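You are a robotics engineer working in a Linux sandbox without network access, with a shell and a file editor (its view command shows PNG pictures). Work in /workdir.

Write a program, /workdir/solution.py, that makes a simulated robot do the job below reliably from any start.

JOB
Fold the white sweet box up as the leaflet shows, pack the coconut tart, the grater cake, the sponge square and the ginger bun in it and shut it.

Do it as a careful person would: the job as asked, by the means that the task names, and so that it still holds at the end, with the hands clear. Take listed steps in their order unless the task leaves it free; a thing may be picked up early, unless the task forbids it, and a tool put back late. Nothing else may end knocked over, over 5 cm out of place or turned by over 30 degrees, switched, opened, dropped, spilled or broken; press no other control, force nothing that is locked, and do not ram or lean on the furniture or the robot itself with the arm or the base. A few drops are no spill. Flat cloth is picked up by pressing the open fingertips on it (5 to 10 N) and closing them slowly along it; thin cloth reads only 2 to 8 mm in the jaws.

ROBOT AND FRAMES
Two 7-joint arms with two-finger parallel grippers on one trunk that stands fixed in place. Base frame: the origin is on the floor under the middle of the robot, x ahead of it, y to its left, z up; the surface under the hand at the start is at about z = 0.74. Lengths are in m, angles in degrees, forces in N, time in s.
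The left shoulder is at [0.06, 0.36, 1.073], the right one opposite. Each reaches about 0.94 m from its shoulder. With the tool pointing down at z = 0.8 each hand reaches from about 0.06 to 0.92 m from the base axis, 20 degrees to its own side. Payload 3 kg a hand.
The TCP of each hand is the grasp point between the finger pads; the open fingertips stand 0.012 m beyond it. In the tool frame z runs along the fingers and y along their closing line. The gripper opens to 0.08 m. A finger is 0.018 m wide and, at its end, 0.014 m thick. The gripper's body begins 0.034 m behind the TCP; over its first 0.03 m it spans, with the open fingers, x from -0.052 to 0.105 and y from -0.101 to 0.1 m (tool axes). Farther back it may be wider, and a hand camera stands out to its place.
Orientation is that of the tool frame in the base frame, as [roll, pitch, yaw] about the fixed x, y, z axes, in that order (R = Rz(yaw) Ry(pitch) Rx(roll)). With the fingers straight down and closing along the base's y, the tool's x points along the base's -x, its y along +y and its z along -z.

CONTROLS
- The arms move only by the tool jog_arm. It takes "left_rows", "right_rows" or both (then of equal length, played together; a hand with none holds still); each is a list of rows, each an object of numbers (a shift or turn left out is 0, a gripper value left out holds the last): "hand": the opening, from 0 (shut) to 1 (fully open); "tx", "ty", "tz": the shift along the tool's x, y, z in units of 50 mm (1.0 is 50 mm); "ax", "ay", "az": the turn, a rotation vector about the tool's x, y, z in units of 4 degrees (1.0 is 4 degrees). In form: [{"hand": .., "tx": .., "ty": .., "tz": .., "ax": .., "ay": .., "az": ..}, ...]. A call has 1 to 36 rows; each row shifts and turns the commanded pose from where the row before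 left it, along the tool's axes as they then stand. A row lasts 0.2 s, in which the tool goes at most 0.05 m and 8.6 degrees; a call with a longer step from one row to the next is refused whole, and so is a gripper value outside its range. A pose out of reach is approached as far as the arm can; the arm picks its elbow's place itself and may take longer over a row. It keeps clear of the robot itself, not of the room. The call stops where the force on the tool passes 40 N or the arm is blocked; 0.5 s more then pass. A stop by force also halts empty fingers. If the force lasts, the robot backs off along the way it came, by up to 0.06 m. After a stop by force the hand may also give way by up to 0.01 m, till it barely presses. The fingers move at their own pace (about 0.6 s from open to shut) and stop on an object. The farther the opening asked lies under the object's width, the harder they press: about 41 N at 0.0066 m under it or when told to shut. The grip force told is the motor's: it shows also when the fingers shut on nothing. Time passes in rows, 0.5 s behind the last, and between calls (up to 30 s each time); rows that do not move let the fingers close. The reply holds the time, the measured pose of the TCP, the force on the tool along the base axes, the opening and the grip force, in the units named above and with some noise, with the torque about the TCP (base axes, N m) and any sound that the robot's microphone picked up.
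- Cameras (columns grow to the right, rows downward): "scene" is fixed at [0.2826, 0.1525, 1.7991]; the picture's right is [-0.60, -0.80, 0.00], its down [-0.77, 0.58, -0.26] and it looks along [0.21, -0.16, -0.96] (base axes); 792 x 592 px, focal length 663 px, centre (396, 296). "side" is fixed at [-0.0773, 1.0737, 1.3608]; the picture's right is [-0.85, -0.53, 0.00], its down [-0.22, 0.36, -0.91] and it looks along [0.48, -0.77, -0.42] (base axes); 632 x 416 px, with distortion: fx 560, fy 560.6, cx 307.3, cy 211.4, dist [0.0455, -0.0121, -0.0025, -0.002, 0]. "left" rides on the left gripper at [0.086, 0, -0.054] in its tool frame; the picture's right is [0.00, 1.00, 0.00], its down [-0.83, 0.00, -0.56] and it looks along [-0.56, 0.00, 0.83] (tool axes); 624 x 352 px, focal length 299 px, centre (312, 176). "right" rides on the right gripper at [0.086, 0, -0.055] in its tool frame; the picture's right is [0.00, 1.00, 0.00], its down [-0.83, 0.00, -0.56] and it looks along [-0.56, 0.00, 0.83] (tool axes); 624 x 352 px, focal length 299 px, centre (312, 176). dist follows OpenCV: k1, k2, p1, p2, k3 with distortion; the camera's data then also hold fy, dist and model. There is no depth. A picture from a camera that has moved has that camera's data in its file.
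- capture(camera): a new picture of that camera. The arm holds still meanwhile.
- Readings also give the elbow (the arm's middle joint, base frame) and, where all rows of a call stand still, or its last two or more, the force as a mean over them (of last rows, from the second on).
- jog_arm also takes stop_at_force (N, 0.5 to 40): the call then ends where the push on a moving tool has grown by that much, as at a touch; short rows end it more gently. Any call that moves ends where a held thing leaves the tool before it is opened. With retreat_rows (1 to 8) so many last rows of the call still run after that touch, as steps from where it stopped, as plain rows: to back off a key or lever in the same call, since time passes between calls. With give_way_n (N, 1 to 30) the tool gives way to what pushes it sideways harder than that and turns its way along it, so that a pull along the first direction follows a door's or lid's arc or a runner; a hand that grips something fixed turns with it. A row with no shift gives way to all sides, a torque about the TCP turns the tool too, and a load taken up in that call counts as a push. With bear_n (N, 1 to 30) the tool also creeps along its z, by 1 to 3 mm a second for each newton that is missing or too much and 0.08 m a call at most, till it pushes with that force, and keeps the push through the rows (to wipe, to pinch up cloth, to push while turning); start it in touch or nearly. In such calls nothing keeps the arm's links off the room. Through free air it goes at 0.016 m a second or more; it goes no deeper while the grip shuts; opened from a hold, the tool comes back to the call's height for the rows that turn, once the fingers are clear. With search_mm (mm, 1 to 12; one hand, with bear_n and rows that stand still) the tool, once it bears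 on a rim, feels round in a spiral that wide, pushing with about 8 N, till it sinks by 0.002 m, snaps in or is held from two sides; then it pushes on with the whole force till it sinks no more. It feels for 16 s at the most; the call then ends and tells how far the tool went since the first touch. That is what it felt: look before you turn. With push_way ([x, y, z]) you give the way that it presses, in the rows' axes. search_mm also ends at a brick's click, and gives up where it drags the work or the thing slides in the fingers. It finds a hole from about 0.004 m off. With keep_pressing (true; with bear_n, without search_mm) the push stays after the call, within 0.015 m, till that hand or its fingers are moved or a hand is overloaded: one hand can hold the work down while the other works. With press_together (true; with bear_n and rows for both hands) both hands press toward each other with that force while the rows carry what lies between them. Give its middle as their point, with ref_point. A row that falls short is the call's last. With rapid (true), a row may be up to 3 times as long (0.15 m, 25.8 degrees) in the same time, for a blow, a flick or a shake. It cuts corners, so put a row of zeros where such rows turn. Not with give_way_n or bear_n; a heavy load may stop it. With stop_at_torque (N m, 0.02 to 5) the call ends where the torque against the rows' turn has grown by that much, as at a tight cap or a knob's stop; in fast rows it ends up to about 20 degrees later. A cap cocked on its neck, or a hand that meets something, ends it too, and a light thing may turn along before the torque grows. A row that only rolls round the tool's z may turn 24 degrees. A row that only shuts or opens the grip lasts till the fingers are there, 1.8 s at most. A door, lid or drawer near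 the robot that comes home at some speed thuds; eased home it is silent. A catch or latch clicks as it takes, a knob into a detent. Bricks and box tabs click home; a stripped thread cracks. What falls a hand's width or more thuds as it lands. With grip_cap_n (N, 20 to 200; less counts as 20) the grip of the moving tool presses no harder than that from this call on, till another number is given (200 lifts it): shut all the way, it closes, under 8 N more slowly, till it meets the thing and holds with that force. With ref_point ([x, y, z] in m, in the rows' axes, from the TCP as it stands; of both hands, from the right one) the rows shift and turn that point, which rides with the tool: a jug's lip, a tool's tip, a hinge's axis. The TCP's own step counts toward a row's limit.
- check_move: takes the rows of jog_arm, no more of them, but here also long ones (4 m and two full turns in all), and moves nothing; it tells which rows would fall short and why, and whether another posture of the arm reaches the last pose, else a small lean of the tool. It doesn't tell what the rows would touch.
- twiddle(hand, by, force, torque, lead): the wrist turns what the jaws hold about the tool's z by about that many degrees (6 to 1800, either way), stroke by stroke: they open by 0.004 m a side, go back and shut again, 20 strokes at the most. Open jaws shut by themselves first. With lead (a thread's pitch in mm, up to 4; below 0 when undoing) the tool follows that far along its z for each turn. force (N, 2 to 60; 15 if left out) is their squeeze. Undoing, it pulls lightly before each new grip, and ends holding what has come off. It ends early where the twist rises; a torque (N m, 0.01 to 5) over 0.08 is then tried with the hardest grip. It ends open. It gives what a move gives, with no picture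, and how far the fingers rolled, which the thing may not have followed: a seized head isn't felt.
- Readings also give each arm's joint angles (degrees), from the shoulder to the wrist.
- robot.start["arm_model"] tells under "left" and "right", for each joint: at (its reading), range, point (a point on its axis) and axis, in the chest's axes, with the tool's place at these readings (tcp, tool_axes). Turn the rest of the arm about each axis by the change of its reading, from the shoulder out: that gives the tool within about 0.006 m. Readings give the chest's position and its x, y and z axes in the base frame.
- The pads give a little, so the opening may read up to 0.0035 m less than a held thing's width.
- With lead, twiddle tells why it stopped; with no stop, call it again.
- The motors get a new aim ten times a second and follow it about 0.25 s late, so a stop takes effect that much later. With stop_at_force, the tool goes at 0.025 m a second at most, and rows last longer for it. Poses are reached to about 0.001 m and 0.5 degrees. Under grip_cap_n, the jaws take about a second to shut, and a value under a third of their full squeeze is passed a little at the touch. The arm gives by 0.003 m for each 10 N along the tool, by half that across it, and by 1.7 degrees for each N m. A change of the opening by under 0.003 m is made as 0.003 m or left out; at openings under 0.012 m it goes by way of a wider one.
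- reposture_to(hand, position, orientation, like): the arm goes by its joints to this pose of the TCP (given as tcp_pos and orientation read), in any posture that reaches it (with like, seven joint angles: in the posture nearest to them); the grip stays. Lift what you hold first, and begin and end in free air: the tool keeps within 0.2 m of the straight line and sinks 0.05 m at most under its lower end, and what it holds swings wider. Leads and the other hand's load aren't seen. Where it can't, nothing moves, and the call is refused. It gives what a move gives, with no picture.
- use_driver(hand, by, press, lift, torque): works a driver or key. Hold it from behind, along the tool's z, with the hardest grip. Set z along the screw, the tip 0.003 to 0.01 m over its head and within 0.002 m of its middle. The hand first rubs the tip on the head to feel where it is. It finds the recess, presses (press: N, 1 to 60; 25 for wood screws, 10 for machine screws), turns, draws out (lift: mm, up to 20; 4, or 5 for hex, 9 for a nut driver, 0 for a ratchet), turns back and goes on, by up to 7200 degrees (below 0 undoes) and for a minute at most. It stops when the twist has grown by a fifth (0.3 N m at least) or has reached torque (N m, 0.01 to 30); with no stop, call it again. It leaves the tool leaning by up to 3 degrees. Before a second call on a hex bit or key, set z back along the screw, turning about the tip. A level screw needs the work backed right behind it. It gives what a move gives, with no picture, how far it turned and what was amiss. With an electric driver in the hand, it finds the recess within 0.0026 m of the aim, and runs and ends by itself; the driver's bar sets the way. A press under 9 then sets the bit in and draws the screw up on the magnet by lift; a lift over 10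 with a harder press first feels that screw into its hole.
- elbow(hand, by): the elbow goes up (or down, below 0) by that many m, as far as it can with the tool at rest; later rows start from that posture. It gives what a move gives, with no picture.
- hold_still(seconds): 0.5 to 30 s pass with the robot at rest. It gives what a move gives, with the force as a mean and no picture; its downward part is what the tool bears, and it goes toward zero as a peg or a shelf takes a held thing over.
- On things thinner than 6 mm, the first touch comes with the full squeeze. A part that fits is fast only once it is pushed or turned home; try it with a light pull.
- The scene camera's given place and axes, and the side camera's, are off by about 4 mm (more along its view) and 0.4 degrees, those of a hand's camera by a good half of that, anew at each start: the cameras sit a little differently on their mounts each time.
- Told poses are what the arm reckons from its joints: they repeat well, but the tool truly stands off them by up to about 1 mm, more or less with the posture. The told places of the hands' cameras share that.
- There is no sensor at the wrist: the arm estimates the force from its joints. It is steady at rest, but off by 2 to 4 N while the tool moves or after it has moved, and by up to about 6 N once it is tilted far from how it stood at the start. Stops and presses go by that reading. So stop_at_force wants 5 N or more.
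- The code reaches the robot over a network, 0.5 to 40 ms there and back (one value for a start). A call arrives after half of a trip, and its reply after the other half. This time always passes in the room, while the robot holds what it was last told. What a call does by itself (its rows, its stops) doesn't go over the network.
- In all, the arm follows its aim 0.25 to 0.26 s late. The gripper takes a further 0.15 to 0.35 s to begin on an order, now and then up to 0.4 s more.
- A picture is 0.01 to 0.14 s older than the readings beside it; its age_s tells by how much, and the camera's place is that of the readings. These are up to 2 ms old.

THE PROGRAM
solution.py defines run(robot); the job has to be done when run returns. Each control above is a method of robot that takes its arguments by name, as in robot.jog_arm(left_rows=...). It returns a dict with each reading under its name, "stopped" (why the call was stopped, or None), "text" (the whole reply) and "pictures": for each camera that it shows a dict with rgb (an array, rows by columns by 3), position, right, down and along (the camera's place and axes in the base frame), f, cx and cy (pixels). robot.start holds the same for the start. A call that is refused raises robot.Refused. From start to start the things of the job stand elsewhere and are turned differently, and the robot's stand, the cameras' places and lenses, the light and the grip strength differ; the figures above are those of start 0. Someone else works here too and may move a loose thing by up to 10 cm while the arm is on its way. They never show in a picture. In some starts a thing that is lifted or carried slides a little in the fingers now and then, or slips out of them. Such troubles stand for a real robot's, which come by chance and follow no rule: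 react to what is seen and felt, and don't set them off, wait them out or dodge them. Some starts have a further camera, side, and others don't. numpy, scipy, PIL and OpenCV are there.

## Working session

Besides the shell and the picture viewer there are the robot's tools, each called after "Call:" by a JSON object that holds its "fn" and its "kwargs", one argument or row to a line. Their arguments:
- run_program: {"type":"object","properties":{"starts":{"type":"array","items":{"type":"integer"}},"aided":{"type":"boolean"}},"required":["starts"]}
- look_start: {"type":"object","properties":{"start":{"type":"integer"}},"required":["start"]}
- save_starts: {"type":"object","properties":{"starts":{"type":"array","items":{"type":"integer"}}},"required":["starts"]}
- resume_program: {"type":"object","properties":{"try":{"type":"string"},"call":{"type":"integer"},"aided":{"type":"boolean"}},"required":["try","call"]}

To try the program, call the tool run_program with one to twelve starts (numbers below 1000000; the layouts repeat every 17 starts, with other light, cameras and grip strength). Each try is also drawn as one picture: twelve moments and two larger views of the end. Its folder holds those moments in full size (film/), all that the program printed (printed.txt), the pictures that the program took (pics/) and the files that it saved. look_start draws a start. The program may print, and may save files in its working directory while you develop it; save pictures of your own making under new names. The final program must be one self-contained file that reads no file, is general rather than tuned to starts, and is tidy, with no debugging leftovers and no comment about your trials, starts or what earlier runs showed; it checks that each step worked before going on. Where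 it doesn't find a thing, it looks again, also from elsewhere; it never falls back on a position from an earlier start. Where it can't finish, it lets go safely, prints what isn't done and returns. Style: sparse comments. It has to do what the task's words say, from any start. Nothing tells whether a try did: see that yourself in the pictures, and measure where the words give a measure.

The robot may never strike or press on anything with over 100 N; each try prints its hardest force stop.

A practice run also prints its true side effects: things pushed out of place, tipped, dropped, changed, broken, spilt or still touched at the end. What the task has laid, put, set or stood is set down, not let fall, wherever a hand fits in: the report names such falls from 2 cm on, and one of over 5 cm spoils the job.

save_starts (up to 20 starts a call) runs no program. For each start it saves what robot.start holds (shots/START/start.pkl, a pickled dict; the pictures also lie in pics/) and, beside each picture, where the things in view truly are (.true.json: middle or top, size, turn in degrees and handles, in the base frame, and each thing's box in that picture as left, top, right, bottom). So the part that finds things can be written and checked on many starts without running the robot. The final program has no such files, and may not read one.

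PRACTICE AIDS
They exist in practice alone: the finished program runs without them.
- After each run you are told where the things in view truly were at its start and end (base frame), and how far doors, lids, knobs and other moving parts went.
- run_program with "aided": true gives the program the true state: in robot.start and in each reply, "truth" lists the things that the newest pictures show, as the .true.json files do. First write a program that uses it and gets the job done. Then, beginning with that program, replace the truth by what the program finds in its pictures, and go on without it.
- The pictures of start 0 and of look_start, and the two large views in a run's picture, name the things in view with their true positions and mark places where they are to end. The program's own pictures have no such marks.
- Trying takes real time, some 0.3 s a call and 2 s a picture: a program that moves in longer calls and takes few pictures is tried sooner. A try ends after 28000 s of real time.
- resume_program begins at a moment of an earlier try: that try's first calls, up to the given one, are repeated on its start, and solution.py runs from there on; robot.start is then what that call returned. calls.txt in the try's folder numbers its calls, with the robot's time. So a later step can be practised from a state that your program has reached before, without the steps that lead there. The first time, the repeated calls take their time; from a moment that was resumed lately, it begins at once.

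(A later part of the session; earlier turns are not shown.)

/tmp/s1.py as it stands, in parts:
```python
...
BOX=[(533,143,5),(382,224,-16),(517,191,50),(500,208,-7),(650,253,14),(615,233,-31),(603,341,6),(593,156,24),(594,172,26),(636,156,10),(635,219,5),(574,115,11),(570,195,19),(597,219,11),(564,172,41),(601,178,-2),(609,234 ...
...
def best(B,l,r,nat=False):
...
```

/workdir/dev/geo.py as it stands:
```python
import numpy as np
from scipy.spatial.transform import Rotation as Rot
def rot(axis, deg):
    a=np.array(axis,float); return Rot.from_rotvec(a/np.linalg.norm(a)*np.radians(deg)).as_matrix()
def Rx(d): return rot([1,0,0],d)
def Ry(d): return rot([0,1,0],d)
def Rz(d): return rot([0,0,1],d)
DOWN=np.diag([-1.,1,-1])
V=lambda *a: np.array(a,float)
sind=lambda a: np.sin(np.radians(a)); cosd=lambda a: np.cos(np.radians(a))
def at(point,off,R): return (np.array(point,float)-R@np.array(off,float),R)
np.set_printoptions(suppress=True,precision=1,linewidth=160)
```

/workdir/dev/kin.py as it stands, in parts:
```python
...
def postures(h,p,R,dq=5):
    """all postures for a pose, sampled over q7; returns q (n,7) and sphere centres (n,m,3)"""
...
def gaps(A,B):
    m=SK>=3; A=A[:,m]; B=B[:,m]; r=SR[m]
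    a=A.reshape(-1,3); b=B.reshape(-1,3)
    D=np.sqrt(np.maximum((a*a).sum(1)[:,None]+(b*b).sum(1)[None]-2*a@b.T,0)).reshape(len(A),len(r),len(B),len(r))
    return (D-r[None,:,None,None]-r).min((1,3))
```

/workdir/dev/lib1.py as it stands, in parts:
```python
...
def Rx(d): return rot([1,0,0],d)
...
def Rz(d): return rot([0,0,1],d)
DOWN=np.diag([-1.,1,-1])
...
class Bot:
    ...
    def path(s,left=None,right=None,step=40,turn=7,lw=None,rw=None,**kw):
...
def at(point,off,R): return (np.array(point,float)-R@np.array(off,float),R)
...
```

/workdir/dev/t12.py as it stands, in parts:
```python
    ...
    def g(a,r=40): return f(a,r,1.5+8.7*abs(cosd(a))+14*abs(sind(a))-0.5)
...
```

```bash
cd /workdir; ls; ls dev; cat dev/lib1.py; cat dev/t11.py
```

```text
dev
pics
runs
shots
solution.py
start0
geo.py
kin.py
lay.py
lib0.py
lib1.py
mont.py
rect.py
starts.py
t1.py
t10.py
t11.py
t12.py
t13.py
t2.py
t3.py
t4.py
t5.py
t6.py
t7.py
t8.py
t9.py
import numpy as np, cv2, json, os
from scipy.spatial.transform import Rotation as Rot
np.set_printoptions(suppress=True, precision=1, linewidth=160)

def rpy(o): return Rot.from_euler('xyz', o, degrees=True).as_matrix()
def rot(axis, deg):
    a=np.array(axis,float); return Rot.from_rotvec(a/np.linalg.norm(a)*np.radians(deg)).as_matrix()
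def Rx(d): return rot([1,0,0],d)
def Ry(d): return rot([0,1,0],d)
def Rz(d): return rot([0,0,1],d)
DOWN=np.diag([-1.,1,-1])
V=lambda *a: np.array(a,float)
sind=lambda a: np.sin(np.radians(a)); cosd=lambda a: np.cos(np.radians(a))
LOG=open('log.txt','w'); QLOG=open('q.jsonl','w')
def log(*a): print(*a,file=LOG,flush=True)
SHORT={'right side':'RS','left side':'LS','right back ear':'RB','left back ear':'LB','right front ear':'RF','left front ear':'LF','front wall':'FW','wall top':'WT','inner wall':'IW','back wall':'BW','lid':'LID','lid flap':'FL','right lid wing':'RW','left lid wing':'LW'}

class Halt(Exception): pass
def run(robot):
    b=Bot(robot)
    try: main(b)
    except Halt: b.st('halt','left','right'); b.cap('scene')

class Bot:
    """mm, box frame"""
    def __init__(s, robot):
        s.r=robot; s.last=robot.start; s.truth={}; s.n=0; s.seen=set()
        s.note(robot.start)
        s.cmd={h:(np.array(s.last[h+'_tcp_pos'])*1000, rpy(s.last[h+'_orientation'])) for h in ('left','right')}
        s.c=np.zeros(3); s.Z=np.eye(3)
    def note(s, rep):
        if 'left_tcp_pos' in rep: s.last=rep
        s.seen=set()
        for t in rep.get('truth') or []: s.truth[t['name']]=t; s.seen.add(t['name'])
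        return rep
    def frame(s,x=None,y=None,yaw=None):
        if x is None:
            B=s.truth['white sweet box']; x,y=np.array(B['centre'][:2])*1000; yaw=B['yaw']
            ys=[]
            for a,b_,off in (('left side','right side',0),('front wall','back wall',-90),('inner wall','lid',-90)):
                a,b_='white sweet box '+a,'white sweet box '+b_
                if a in s.seen and b_ in s.seen and (off==0 or 'front' in a or abs(s.truth[a]['now'])+abs(s.truth[b_]['now'])<2):
                    d=np.array(s.truth[b_]['pivot'])-s.truth[a]['pivot']; ys.append(np.degrees(np.arctan2(d[1],d[0]))+off)
            yaw=np.mean([yaw]+[q for q in ys if abs(q-yaw)<1])
        s.c=V(x,y,740); s.Z=Rz(yaw); log('frame',x,y,round(yaw,2))
    def pose(s,h): return s.Z.T@(np.array(s.last[h+'_tcp_pos'])*1000-s.c), s.Z.T@rpy(s.last[h+'_orientation'])
    def aim(s,h): p,R=s.cmd[h]; return s.Z.T@(p-s.c), s.Z.T@R
    def force(s,h): return s.Z.T@s.last[h+'_ft_force']
    def st(s,tag,*hs):
        B=s.truth.get('white sweet box')
        bx='' if B is None else f"box{s.Z.T@(np.array(B['centre'])*1000-s.c)} {B['yaw']} t{B['tilt']}"
        log(s.n,tag,*[f"{h[0]}{s.pose(h)[0]} e{s.pose(h)[0]-s.aim(h)[0]} r{np.degrees(Rot.from_matrix(s.pose(h)[1]@s.aim(h)[1].T).as_rotvec())} F{s.force(h)} w{s.last[h+'_width']*1000:.1f}/{s.last[h+'_grip_force']:.0f}" for h in hs],' '.join(f"{SHORT[k[16:]]}{'' if k in s.seen else '?'}={t['now']}" for k,t in s.truth.items() if 'now' in t and abs(t['now'])>0.9),bx)
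    def path(s,left=None,right=None,step=40,turn=7,lw=None,rw=None,**kw):
        tg={h:t for h,t in (('left',left),('right',right)) if t is not None}
        rows={h:[] for h in tg}
        for i in range(max(len(t) for t in tg.values())):
            n=1; goal={}
            for h,t in tg.items():
                q,Q=t[min(i,len(t)-1)]; q=s.c+s.Z@np.array(q,float); Q=s.Z@Q; goal[h]=(q,Q); p,R=s.cmd[h]
                n=max(n,int(np.ceil(np.linalg.norm(q-p)/step-1e-6)),int(np.ceil(np.degrees(Rot.from_matrix(R.T@Q).magnitude())/turn-1e-6)))
            for h,(q,Q) in goal.items():
                p,R=s.cmd[h]; rv=Rot.from_matrix(R.T@Q).as_rotvec()/n; d=(q-p)/n
                for k in range(n):
                    t=R.T@d/50; a=np.degrees(rv)/4
                    rows[h].append(dict(tx=t[0],ty=t[1],tz=t[2],ax=a[0],ay=a[1],az=a[2]))
                    R=R@Rot.from_rotvec(rv).as_matrix()
                s.cmd[h]=(q,Q)
        n=len(next(iter(rows.values())))
        for h,w in (('left',lw),('right',rw)):
            if w is not None:
                for r in rows.setdefault(h,[{} for _ in range(n)]): r['hand']=w/80
        for i in range(0,n,36):
            rep=s.note(s.r.jog_arm(**{k+'_rows':[{a:float(b) for a,b in r.items()} for r in v[i:i+36]] for k,v in rows.items()},**kw)); s.n+=1
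            print(json.dumps(dict(n=s.n,stop=rep['stopped'],rows={k:v[i:i+36] for k,v in rows.items()},**{k:rep[k] for k in rep if k.startswith(('left_','right_'))})),file=QLOG,flush=True)
            extra=[l for l in rep['text'].split('\n') if not l.startswith(('t:','left','right','chest','stop'))]
            if extra: log(s.n,'TEXT',extra)
            if rep['stopped']:
                log(s.n,'STOP',rep['stopped'])
                for h in tg: s.cmd[h]=(np.array(s.last[h+'_tcp_pos'])*1000, rpy(s.last[h+'_orientation']))
                if 'stop_at_force' not in kw: raise Halt
                break
        return rep
    def go(s,left=None,right=None,**kw):
        if left is None and right is None: left=s.aim('left')
        return s.path(left=left and [left],right=right and [right],**kw)
    def shift(s,h,d,**kw):
        p,R=s.aim(h); return s.go(**{h:(p+d,R)},**kw)
    def cap(s,c): s.n+=1; return s.note(s.r.capture(camera=c))['pictures'][c]
    def wait(s,t): s.n+=1; return s.note(s.r.hold_still(seconds=t))
def at(point,off,R): return (np.array(point,float)-R@np.array(off,float),R)
def _grip(s,h,w,**kw):
    rep=s.note(s.r.jog_arm(**{h+'_rows':[{'hand':w/80}]},**kw)); s.n+=1
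    if rep['stopped']: log('GRIPSTOP',rep['stopped'])
    return rep
Bot.grip=_grip
def main(b):
    b.frame(500.2,208,-7.3)
    H=Rz(-90)@DOWN
    b.go(left=(V(145,100,200),DOWN),lw=80)
    RR=Rz(45)@Ry(-25)@DOWN
    b.go(right=at((-50,-35,100),(8,0,12),RR),rw=70)
    b.go(right=at((-50,-35,8),(8,0,12),RR))
    b.go(right=at((-50,-35,-7),(8,0,12),RR),step=3); b.shift('right',V(4,0,0)); b.st('hold','right')
    R=Ry(2.6)@H; off=(0,40,12); v=10
    def e(a,sq): return at((81.5+48.5*cosd(a)+1.5*sind(a)-sq,v,0.2+48.5*sind(a)),off,R)
    b.go(left=at((140,v,60),off,R))
    b.go(left=at((134,v,5),off,R),step=15); b.go(left=at((134,v,0.2),off,R),step=2)
    for top,t in ((8,0),(8,5),(14,0),(14,5),(22,0),(30,0)):
        b.go(left=e(0,7),step=3)
        b.path(left=[e(a,7.5) for a in np.linspace(0,top,top//5+2)[1:]],step=6); b.st(f'lift{top}','left','right')
        if t: b.wait(t); b.st('  held','left')
        b.path(left=[e(top/2,3),at((134,v,3),off,R),at((134,v,0.2),off,R)],step=8); b.st('  rel')
    b.frame(); v=25
    R=Ry(20)@H; off=(0,15,12)
    b.go(left=at((136,v,5.8),off,R),lw=30)
    def f(a):
        C=V(81.5+48.5*cosd(a)+1.5*sind(a),v,1.5+48.5*sind(a)-1.5*cosd(a))
        if a<=70: return at(C-min(12,(C[2]-5.8)/cosd(20))*V(sind(20),0,cosd(20))-V(2,0,0),off,R)
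        return at(C-12*V(cosd(a),0,sind(a))-V(1,0,0),off,R)
    a0=8
    for a,t in ((30,0),(45,0),(45,8),(60,0),(90,0),(110,0),(110,10),(130,0)):
        b.path(left=[f(x) for x in np.arange(a0,a+1,6)]+[f(a)],step=8); b.st(f'push{a}','left')
        if t: b.wait(t); b.st('  held','left')
        a0=max(8,a-50); b.path(left=[f(x) for x in np.linspace(a,a0,5)[1:]],step=15); b.st('  rel'); b.wait(3); b.st('  rel3')
    b.wait(25); b.st('  rel28')
    b.cap('side')
```

```bash
cd /workdir; cat dev/t12.py; cat dev/kin.py; cat dev/rect.py; cat dev/starts.py
```

```text
T=lambda yaw,lean=0: Rz(yaw)@Ry(lean)@DOWN
def ang(b,k): return b.truth['white sweet box '+k]['now']
def press(b,h,pt,off,R,depth,w):
    kw={h[0]+'w':w}
    b.go(**{h:at(V(*pt)+V(0,0,90),off,R)},**kw); b.go(**{h:at(V(*pt)+V(0,0,5),off,R)})
    b.go(**{h:at(V(*pt)-V(0,0,depth),off,R)},step=3); b.st('hold',h)
def side(b,s,name):
    P=lambda u,v,z: (V(s*(u+8.7),v,z+12),DOWN)
    C=lambda a: V(81.5+48.5*cosd(a)+1.5*sind(a),1.5+48.5*sind(a)-1.5*cosd(a))
    v=-50
    b.go(left=P(134,v,90),lw=0); b.go(left=P(134,v,5)); b.go(left=P(134,v,0.3),step=2); b.st('down','left')
    for top in (18,30,30):
        b.go(left=P(130-8,v,0.3),step=3)
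        b.path(left=[P(C(a)[0]-8,v,C(a)[1]+0.3) for a in np.linspace(0,top,top//5+2)[1:]],step=6); b.st(f'lift{top}','left','right')
        b.path(left=[P(C(top/2)[0]-3,v,C(top/2)[1]),P(134,v,3),P(134,v,0.3)],step=8); b.st('  rel')
        if ang(b,name)>10: break
    else: raise Halt
    b.frame(); v=0
    b.go(left=P(136,v,2),lw=80)
    def f(a):
        if a<=85: return P(C(a)[0]-2,v,max(2,C(a)[1]-10))
        return P(81.5+38*cosd(a)+1.5*sind(a)-1.5,v,1.5+38*sind(a)-1.5*cosd(a))
    b.path(left=[f(a) for a in (15,25,35,45)],step=8); b.st('45','left','right')
    b.path(left=[f(a) for a in (55,65,75,85,95,105,115,125,135)],step=8); b.st('135','left','right')
    b.path(left=[f(a) for a in (120,105,90)]+[P(95,v,45),P(95,v,80)],step=15); b.st('  rel'); b.frame()
def ear(b,h,s,e):
    """s: side, e: +1 back, -1 front"""
    v0=84 if e>0 else -83
    def f(a,r=40,n=1.5+13): return (V(s*(81.5-r*sind(a)+n*cosd(a)),v0+e*(r*cosd(a)+n*sind(a)),25+12),T(0))
    p,R=f(0,n=24); b.go(**{h:(p+V(0,0,50),R)},**{h[0]+'w':0}); b.go(**{h:(p,R)})
    def g(a,r=40): return f(a,r,1.5+8.7*abs(cosd(a))+14*abs(sind(a))-0.5)
    b.path(**{h:[g(a) for a in (0,15,30,45,60,75,90)]},step=15); b.st('ear90',h)
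    b.path(**{h:[g(a) for a in (105,120,135)]},step=15); b.st('ear135',h)
    b.path(**{h:[g(a) for a in (115,95,75)]},step=20); b.shift(h,V(0,0,50)); b.st('  rel')
def main(b):
    b.frame(500.2,208,-7.3)
    b.go(left=(V(139,50,200),DOWN))
    press(b,'right',(0,-168,3),(8,0,12),T(90,-12),8,80)
    side(b,1,'right side')
    side(b,-1,'left side')
    ear(b,'left',-1,1); ear(b,'left',1,1)
    b.cap('side')
    b.shift('right',V(0,0,100)); b.frame(); b.go(right=(V(0,-200,130),DOWN))
    press(b,'left',(0,160,3),(0,0,12),T(-90),6,80)
    ear(b,'right',-1,-1); ear(b,'right',1,-1)
    b.shift('left',V(0,0,100)); b.cap('side'); b.cap('left'); b.st('end')
import numpy as np
from scipy.spatial.transform import Rotation as Rot
DH=[(0,0,0),(0,0,-90),(0,316,90),(82.5,0,90),(-82.5,384,-90),(0,0,90),(88,0,90)]
SH={'left':np.array([60,360,1073.]),'right':np.array([60,-360,1073.])}
SG={'left':np.array([-1,1,-1,-1,-1,-1,-1.]),'right':np.array([1,1,1,-1,1,-1,1.])}
MIR=np.array([1,-1,1.])
Q0=np.array([0,0,0,0,0,180,45.])
LIM=np.array([[-164,164],[-99,99],[-164,164],[6,174],[-164,164],[-33,179],[-209,119.]])
def fk(h,q):
    qp=np.radians(SG[h]*q+Q0); T=np.eye(4); T[:3,3]=SH[h]; out=[]
    for (a,d,al),t in zip(DH,qp):
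        ca,sa,ct,st=np.cos(np.radians(al)),np.sin(np.radians(al)),np.cos(t),np.sin(t)
        T=T@np.array([[ct,-st,0,a],[st*ca,ct*ca,-sa,-d*sa],[st*sa,ct*sa,ca,d*ca],[0,0,0,1]]); out.append(T)
    c=np.sqrt(.5)
    out.append(T@np.array([[-c,-c,0,0],[c,-c,0,0],[0,0,1,207],[0,0,0,1]]))
    return out

# link frame, from, to, radius
CAPS=[(1,(0,0,-70),(0,0,70),62),(1,(0,0,0),(0,-190,0),60),(2,(0,0,-120),(0,0,-70),58),(2,(0,0,-70),(82,55,0),56),
      (3,(0,0,-58),(0,0,58),56),(3,(0,0,55),(-82,75,0),56),(4,(0,0,-300),(0,0,-220),57),(4,(0,15,-215),(0,55,-150),50),
      (4,(0,70,-150),(0,90,-20),34),(4,(0,45,0),(0,82,0),50),(5,(0,0,-10),(0,0,15),50),(5,(20,0,10),(88,0,5),48),(5,(88,-25,0),(88,45,0),47),
      (6,(0,0,50),(0,0,75),46),(6,(30,30,82),(58,58,82),27),
      (7,(0,-75,-95),(0,75,-95),32),(7,(0,-78,-58),(0,78,-58),26),(7,(88,0,-55),(30,0,-88),20),(7,(-38,0,-58),(-38,0,-75),22)]
def spheres():
    out=[]
    for k,a,b,r in CAPS:
        a,b=np.array(a,float),np.array(b,float); n=int(np.ceil(np.linalg.norm(b-a)/(0.6*r)))+1
        out+=[(k,*(a+(b-a)*t),r) for t in np.linspace(0,1,n)]
    return np.array(out)
SP=spheres(); SK=SP[:,0].astype(int); SR=SP[:,4]; SL=np.c_[SP[:,1:4],np.ones(len(SP))]
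def body(h,q):
    F=np.array(fk('right',q)); return np.einsum('nij,nj->ni',F[SK],SL)[:,:3]*(MIR if h=='left' else 1)
def gap(ql,qr):
    A,B=body('left',ql),body('right',qr)
    D=np.linalg.norm(A[:,None]-B[None],axis=2)-SR[:,None]-SR[None]; i,j=np.unravel_index(D.argmin(),D.shape)
    return D[i,j],SK[i],SK[j]
def jac(h,F):
    z=np.array([f[:3,2] for f in F[:7]])*SG[h][:,None]; o=np.array([f[:3,3] for f in F[:7]])
    return np.vstack([np.cross(z,F[7][:3,3]-o).T/200,z.T])
def ik(h,q,p,R,n=30,ref=None,g=0.0):
    q=np.array(q,float)
    for i in range(n):
        F=fk(h,q); e=np.r_[(p-F[7][:3,3])/200,Rot.from_matrix(R@F[7][:3,:3].T).as_rotvec()]
        J=jac(h,F); Ji=J.T@np.linalg.inv(J@J.T+1e-4*np.eye(6)); d=Ji@e
        if ref is not None: d+=g*(np.eye(7)-Ji@J)@np.radians(ref-q)
        d*=min(1,0.3/max(np.abs(d).max(),1e-9)); q=np.clip(q+np.degrees(d),LIM[:,0],LIM[:,1])
        if np.abs(d).max()<1e-4: break
    return q,np.linalg.norm(e)*200

def _rz(t):
    c,s=np.cos(t),np.sin(t); o=np.zeros_like(t); return np.stack([c,-s,o,s,c,o,o,o,o+1],-1).reshape(*np.shape(t),3,3)
_RX=np.array([[1,0,0],[0,0,-1],[0,1,0.]])
def postures(h,p,R,dq=5):
    """all postures for a pose, sampled over q7; returns q (n,7) and sphere centres (n,m,3)"""
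    if h=='left': p=p*MIR; R=R*np.outer(MIR,MIR)
    q7=np.arange(-204,115,dq,dtype=float); c=np.sqrt(.5)
    R7=R@np.array([[-c,-c,0],[c,-c,0],[0,0,1]]).T; o7=p-207*R[:,2]
    R6=R7@_rz(-np.radians(q7+45))@_RX.T; Wc=o7-88*R6[:,:,0]; d=SH['right']-Wc
    L1,L2=np.hypot(82.5,316),np.hypot(82.5,384)
    ca=(L1**2+L2**2-(d*d).sum(1))/(2*L1*L2); ok=np.abs(ca)<1
    q4=np.arccos(np.clip(ca,-1,1))+np.arctan2(316,82.5)+np.arctan2(384,82.5)-2*np.pi
    sx=-82.5*np.cos(q4)-316*np.sin(q4)+82.5; sy=82.5*np.sin(q4)-316*np.cos(q4)-384
    s6=np.einsum('nji,nj->ni',R6,d); s5=s6[:,2]/sx; ok&=np.abs(s5)<1; out=[]
    for q5 in (np.arcsin(np.clip(s5,-1,1)),(2*np.pi-np.arcsin(np.clip(s5,-1,1)))%(2*np.pi)-np.pi):
        q6=(np.arctan2(sy,sx*np.cos(q5))-np.arctan2(s6[:,1],s6[:,0]))%(2*np.pi)
        R5=R6@_rz(-q6)@_RX.T; R4=R5@_rz(-q5)@_RX; R3=R4@_rz(-q4)@_RX.T
        q2=np.arccos(R3[:,2,2]); q1=np.arctan2(R3[:,1,2],R3[:,0,2]); q3=np.arctan2(R3[:,2,1],-R3[:,2,0])
        q=np.degrees(np.stack([q1,q2,q3,-q4,q5,np.pi-q6,np.radians(q7)],1))
        good=ok&((q>LIM[:,0]+5)&(q<LIM[:,1]-5)).all(1)
        o3=SH['right']+316*R3[:,:,2]; o4=o3+82.5*R3[:,:,0]; R2=R3@_rz(-q3)@_RX.T; n=len(q)
        Rs=np.stack([R2,R2,R3,R4,R5,R6,np.broadcast_to(R7,R6.shape),np.broadcast_to(R,R6.shape)],1)
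        Os=np.stack([o3*0+SH['right'],o3*0+SH['right'],o3,o4,Wc,Wc,o3*0+o7,o3*0+p],1)
        P=np.einsum('nmij,mj->nmi',Rs[good][:,SK],SL[:,:3])+Os[good][:,SK]
        out.append((q[good],P*(MIR if h=='left' else 1),o4[good]))
    return [np.concatenate(x) for x in zip(*out)]
def gaps(A,B):
    m=SK>=3; A=A[:,m]; B=B[:,m]; r=SR[m]
    a=A.reshape(-1,3); b=B.reshape(-1,3)
    D=np.sqrt(np.maximum((a*a).sum(1)[:,None]+(b*b).sum(1)[None]-2*a@b.T,0)).reshape(len(A),len(r),len(B),len(r))
    return (D-r[None,:,None,None]-r).min((1,3))
import numpy as np, cv2, json, sys
def load(path):
    c=json.load(open(path.replace('.png','.json'))); c={k:(np.array(v) if isinstance(v,list) else v) for k,v in c.items()}
    c['rgb']=cv2.imread(path)[:,:,::-1].copy(); return c
def proj(c,P):
    d=P-c['position']; z=d@c['along']; x=d@c['right']/z; y=d@c['down']/z
    if 'dist' in c:
        k1,k2,p1,p2,k3=c['dist']; r=x*x+y*y; g=1+k1*r+k2*r*r+k3*r**3
        x,y=x*g+2*p1*x*y+p2*(r+2*x*x),y*g+p1*(r+2*y*y)+2*p2*x*y
    return np.stack([c['f']*x+c['cx'],c.get('fy',c['f'])*y+c['cy']],-1)
def rect(c,o,yaw,ur,vr,res,z=0.743):
    u=np.arange(ur[0],ur[1],res); v=np.arange(vr[0],vr[1],res)
    V,U=np.meshgrid(v,u); a=np.radians(yaw)
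    P=np.stack([o[0]+U*np.cos(a)-V*np.sin(a),o[1]+U*np.sin(a)+V*np.cos(a),U*0+z],-1)
    m=(proj(c,P)-0.5).astype(np.float32)
    return cv2.remap(c['rgb'],m[...,0],m[...,1],cv2.INTER_CUBIC)
import json,glob
def truth(i):
    d={}
    for f in glob.glob(f'/workdir/shots/{i}/pics/*.true.json'):
        for t in json.load(open(f))['things']: d[t['name']]=t
    return d
```

View /workdir/start0/pics/000_scene.png

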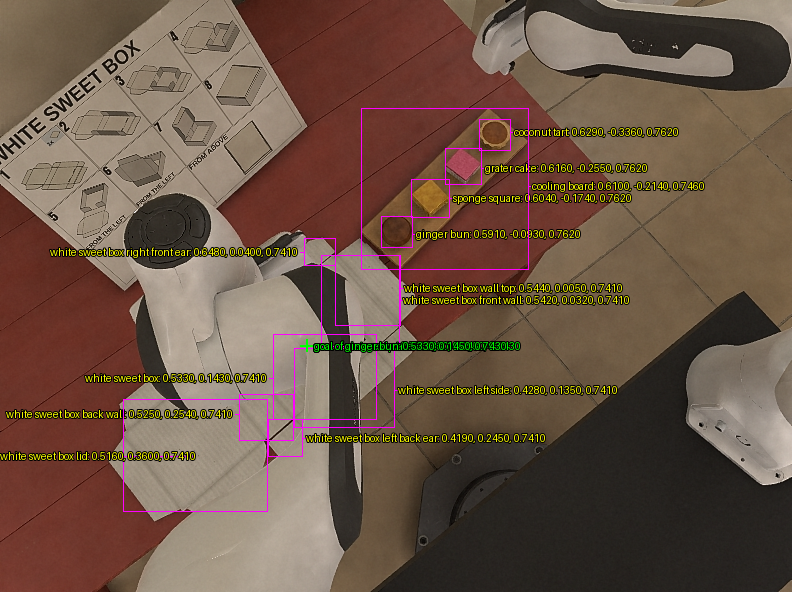

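```bash
cd /workdir; cat /tmp/s1.py; cat dev/lay.py | head -40; python3 dev/lay.py; ls -la /tmp/lay.png
```

```text
import sys,json; sys.path.insert(0,'/workdir/dev')
from kin import *; from geo import *; from starts import *
for r in ('018','009','005'):
    import glob
    f=glob.glob(f'/workdir/runs/{r}*/q.jsonl')
    if not f: continue
    L=[json.loads(l) for l in open(f[0])]
    g=[(d['n'],*[round(float(x)) for x in gap(np.array(d['left_joint angles']),np.array(d['right_joint angles']))]) for d in L]
    print(r,sorted(g,key=lambda x:x[1])[:4], g[8:10])
BOX=[(533,143,5),(382,224,-16),(517,191,50),(500,208,-7),(650,253,14),(615,233,-31),(603,341,6),(593,156,24),(594,172,26),(636,156,10),(635,219,5),(574,115,11),(570,195,19),(597,219,11),(564,172,41),(601,178,-2),(609,234,-19)]
def W(B,pose): Z=Rz(B[2]); return V(B[0],B[1],740)+Z@pose[0],Z@pose[1]
def best(B,l,r,nat=False):
    a=postures('left',*W(B,l),dq=8); b=postures('right',*W(B,r),dq=8)
    def f(x):
        q=x[0]; ok=(x[2][:,2]>1150)&(np.abs(q[:,4])<(100))&(q[:,3]>25)
        if nat and ok.any(): 
            c=np.where(ok,np.abs(q[:,2]),999); ok=c==c.min()
        return x[0][ok],x[1][ok]
    a,b=f(a),f(b)
    if not len(a[0]) or not len(b[0]): return -99
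    return gaps(a[1],b[1]).max()
if __name__=='__main__':
  for name,l,r in [
    ('far x',(V(139,25,12),DOWN),(V(-35,-25,15),DOWN)),
    ('far x lean',(V(139,25,12),DOWN),at((-35,-25,3),(8,0,12),Ry(-20)@DOWN)),
    ('far x lean45',(V(139,25,12),DOWN),at((-35,-25,3),(8,0,12),Rz(45)@Ry(-25)@DOWN)),
    ('far pad',(V(90,10,12),Rz(-90)@DOWN),at((-50,-35,3),(8,0,12),Rz(45)@Ry(-25)@DOWN)),
    ('near x',(V(35,25,15),DOWN),(V(-139,-25,12),DOWN)),
    ('near x lean',at((35,25,3),(-8,0,12),Ry(20)@DOWN),(V(-139,-25,12),DOWN)),
    ('near x lean45',at((35,25,3),(-8,0,12),Rz(45)@Ry(25)@DOWN),(V(-139,-25,12),DOWN)),
    ]:
    print(f'{name:14}',' '.join(f'{best(B,l,r):4.0f}' for B in BOX))
    print(f'{"   nat":14}',' '.join(f'{best(B,l,r,1):4.0f}' for B in BOX))
import sys; sys.path.insert(0,'/workdir/dev')
from starts import *; from rect import *; from geo import *
OUT=np.array([(78,-188),(82,-142),(108,-142),(128,-132),(130,-83),(130,84),(128,130),(108,140),(81,136),(118,188),(118,277),(77,298),(60,338)],float)
OUT=np.vstack([OUT,OUT[::-1]*[-1,1]])
ims=[]
for i in range(17):
    T=truth(i); c=load(f'/workdir/shots/{i}/pics/000_scene.png')
    xs=np.arange(1.1,0.1,-0.004); ys=np.arange(0.75,-0.55,-0.004); Y,X=np.meshgrid(ys,xs)
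    m=(proj(c,np.stack([X,Y,X*0+0.74],-1))-0.5).astype(np.float32); im=cv2.remap(c['rgb'],m[...,0],m[...,1],cv2.INTER_LINEAR)
    px=lambda P: np.stack([(750-P[:,1])/4,(1100-P[:,0])/4],1).astype(np.int32)
    def poly(t,P,col): cv2.polylines(im,[px(P@Rz(t['yaw'])[:2,:2].T+np.array(t['centre'][:2])*1000)],True,col,1)
    sq=lambda t: np.array([(1,1),(1,-1),(-1,-1),(-1,1)])*np.array(t['size'][:2])*500
    B=T.get('white sweet box')
    if B: poly(B,OUT,(0,255,0))
    for k in ('leaflet','cooling board'):
        if k in T: poly(T[k],sq(T[k]),(0,255,255))
    cv2.putText(im,f"{i} {B['centre'][0]*1000:.0f},{B['centre'][1]*1000:.0f},{B['yaw']:.0f}" if B else str(i),(2,243),0,0.5,(255,255,0),1)
    ims.append(im)
ims+=[ims[0]*0]*3
cv2.imwrite('/tmp/lay.png',np.vstack([np.hstack(ims[i:i+5]) for i in range(0,20,5)])[:,:,::-1])
-rw-r--r-- 1 agent agent 1991306 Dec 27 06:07 /tmp/lay.png
```

View /tmp/lay.png

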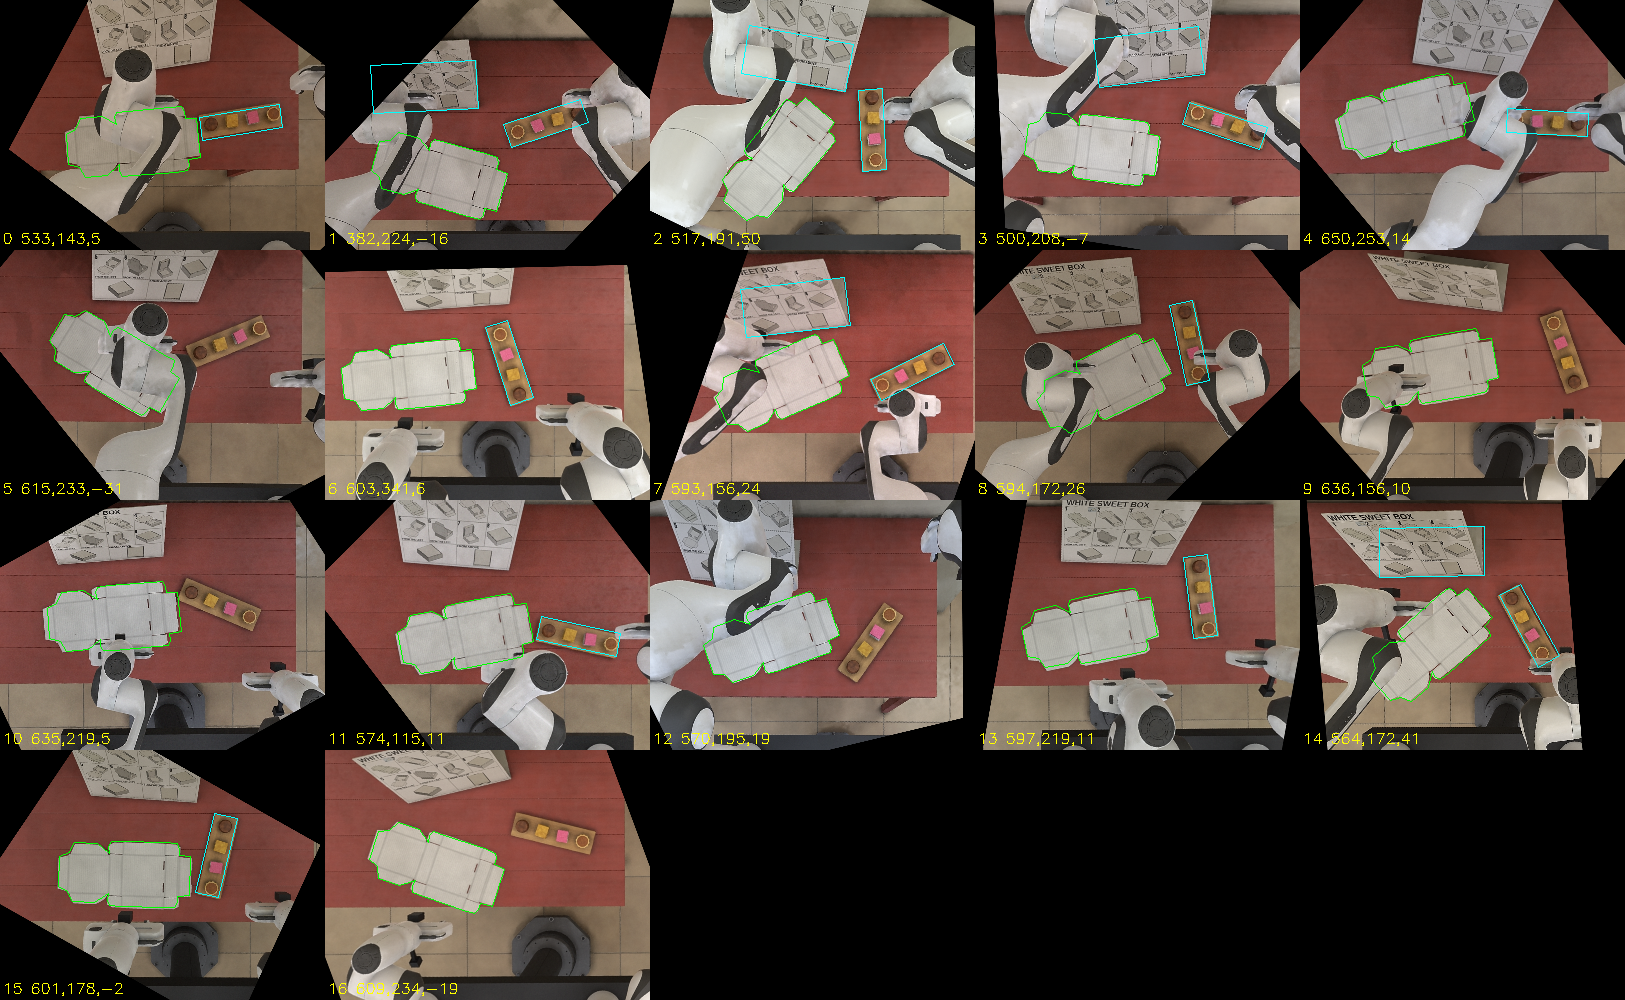

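```bash
cd /workdir; cp /tmp/s1.py dev/clear.py; sed -i '3,9d' dev/clear.py; cat > /tmp/s3.py <<'E'
import sys; sys.path.insert(0,'/workdir/dev')
from clear import *
H=Rz(-90)@DOWN; G=Rz(90)@DOWN
for dv,lh,ll in ((70,18,0),(70,18,10),(60,18,15),(50,18,20),(70,10,10)):
  for s in (1,-1):
    l=at((s*90,-35+dv,0),(-8*(ll>0),0,12),Rx(-ll)@H); r=at((0,-35,3),(8,0,12),Rx(lh)@G)
    print(f'{dv,lh,ll,s}'.ljust(18),' '.join(f'{best(B,l,r):4.0f}' for B in BOX))
    print(f'{"   nat":18}',' '.join(f'{best(B,l,r,1):4.0f}' for B in BOX))
E
python3 /tmp/s3.py
```

```text
(70, 18, 0, 1)       -0   -0   -0   -0  -99  -25  -99   -0   -0   -0  -99   -0   -0  -99   -0   -0  -10
   nat              -22  -52  -18  -39  -99  -60  -99  -29  -29  -27  -99  -35  -21  -99  -33  -25  -59
(70, 18, 0, -1)      -0   -0  -48   -0  -99   -0  -99  -20  -35   -5  -99   -0   -5  -99  -48   -0   -0
   nat              -35  -52  -53  -24  -99  -22  -99  -48  -48  -35  -99  -48  -35  -99  -54  -11  -28
(70, 18, 10, 1)      20   20   20   20  -99   -4  -99   20   20   20  -99   20   20  -99   20   20   20
   nat               -4    1  -48  -16  -99  -11  -99  -19  -19   -3  -99  -16   -3  -99  -45  -12  -15
(70, 18, 10, -1)     20   20    2   20  -99   20  -99   20   13   20  -99   20   20  -99    2   20   20
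   nat              -63   20  -12  -52  -99    7  -99    2    2  -17  -99  -22  -47  -99  -13  -67  -13
(60, 18, 15, 1)      16   16   16   16  -99    0  -99   16   16   16  -99   16   16  -99   16   16   16
   nat               -2   16  -25   -4  -99   -1  -99  -13  -13    6  -99   -7   -2  -99  -43   -2   -5
(60, 18, 15, -1)     16   16   11   16  -99   16  -99   16   16   16  -99   16   16  -99   11   16   16
   nat              -79   16   -2  -34  -99   15  -99  -37  -37  -46  -99  -52  -62  -99   -4  -67    2
(50, 18, 20, 1)      13   13   13   13  -99   12  -99   13   13   13  -99   13   13  -99   13   13   13
   nat                5   13   -8   11  -99   12  -99    5    5    9  -99    5    5  -99  -23    5   10
(50, 18, 20, -1)     13   13   13   13  -99   13  -99   13   13   13  -99   13   13  -99   13   13   13
   nat               13   13    8  -24  -99   13  -99   13   13  -58  -99  -68   13  -99    7  -56   13
(70, 10, 10, 1)      10   10   10   10  -99  -99  -99   10   10   10  -99   10   10  -99   10   10  -99
   nat              -34  -22  -41  -43  -99  -99  -99  -17  -17  -22  -99  -22  -22  -99  -47  -41  -99
(70, 10, 10, -1)     10   10  -20   10  -99  -99  -99   10   -6   10  -99   10   10  -99  -20   10  -99
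   nat              -77   10  -41  -48  -99  -99  -99  -20  -20  -34  -99  -42  -58  -99  -39  -69  -99
```

```bash
cd /workdir; cat > /tmp/s4.py <<'E'
import sys; sys.path.insert(0,'/workdir/dev')
from clear import *
H=Rz(-90)@DOWN; G=Rz(90)@DOWN
def info(B,l,r):
    a=postures('left',*W(B,l),dq=8); b=postures('right',*W(B,r),dq=8)
    def f(x):
        q=x[0]; ok=(x[2][:,2]>1150)&(np.abs(q[:,4])<(100))&(q[:,3]>25); return x[0][ok],x[1][ok]
    a,b=f(a),f(b); g=gaps(a[1],b[1]); i,j=np.unravel_index(g.argmax(),g.shape)
    A,Bb=a[1][i],b[1][j]; D=np.linalg.norm(A[:,None]-Bb[None],axis=2)-SR[:,None]-SR[None]
    k,m=np.unravel_index(D.argmin(),D.shape); print(round(D.min()),SP[k],SP[m],a[0][i].round(),b[0][j].round())
for dv,lh,ll in ((70,18,0),(70,18,10),(50,18,20),(85,20,10),(100,20,0)):
    l=at((90,-35+dv,0),(-8*(ll>0),0,12),Rx(-ll)@H); r=at((0,-35,3),(8,0,12),Rx(lh)@G)
    info(BOX[3],l,r)
print(H@[1,0,0],G@[1,0,0],(Rx(18)@G)[:,2])
E
python3 /tmp/s4.py; grep -n "" dev/geo.py | head -20
```

```text
0 [  7. -38.   0. -58.  22.] [  7.   0. -78. -58.  26.] [-13.  38.  23. 123. -34.  25. -60.] [ 61.  49. -10.  99.  45.  23. -68.]
20 [  7. -38.   0. -58.  22.] [  7.   0. -78. -58.  26.] [-21.  40.  28. 124. -20.  22. -76.] [ 61.  49. -10.  99.  45.  23. -68.]
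13 [  7. -38.   0. -58.  22.] [  7.   0. -78. -58.  26.] [  54.   47.  -43.  118.   77.   51. -140.] [ 61.  49. -10.  99.  45.  23. -68.]
37 [  7. -38.   0. -58.  22.] [  7.   0. -78. -58.  26.] [-24.  40.  29. 124. -23.  22. -76.] [ 55.  48.  -3. 100.  42.  19. -68.]
31 [  7.   0.  75. -95.  32.] [  7. -38.   0. -58.  22.] [-20.  39.  27. 123. -39.  27. -60.] [ 55.  48.  -3. 100.  42.  19. -68.]
[-0.  1.  0.] [-0. -1.  0.] [ 0.   0.3 -1. ]
1:import numpy as np
2:from scipy.spatial.transform import Rotation as Rot
3:def rot(axis, deg):
4:    a=np.array(axis,float); return Rot.from_rotvec(a/np.linalg.norm(a)*np.radians(deg)).as_matrix()
5:def Rx(d): return rot([1,0,0],d)
6:def Ry(d): return rot([0,1,0],d)
7:def Rz(d): return rot([0,0,1],d)
8:DOWN=np.diag([-1.,1,-1])
9:V=lambda *a: np.array(a,float)
10:sind=lambda a: np.sin(np.radians(a)); cosd=lambda a: np.cos(np.radians(a))
11:def at(point,off,R): return (np.array(point,float)-R@np.array(off,float),R)
12:np.set_printoptions(suppress=True,precision=1,linewidth=160)
```

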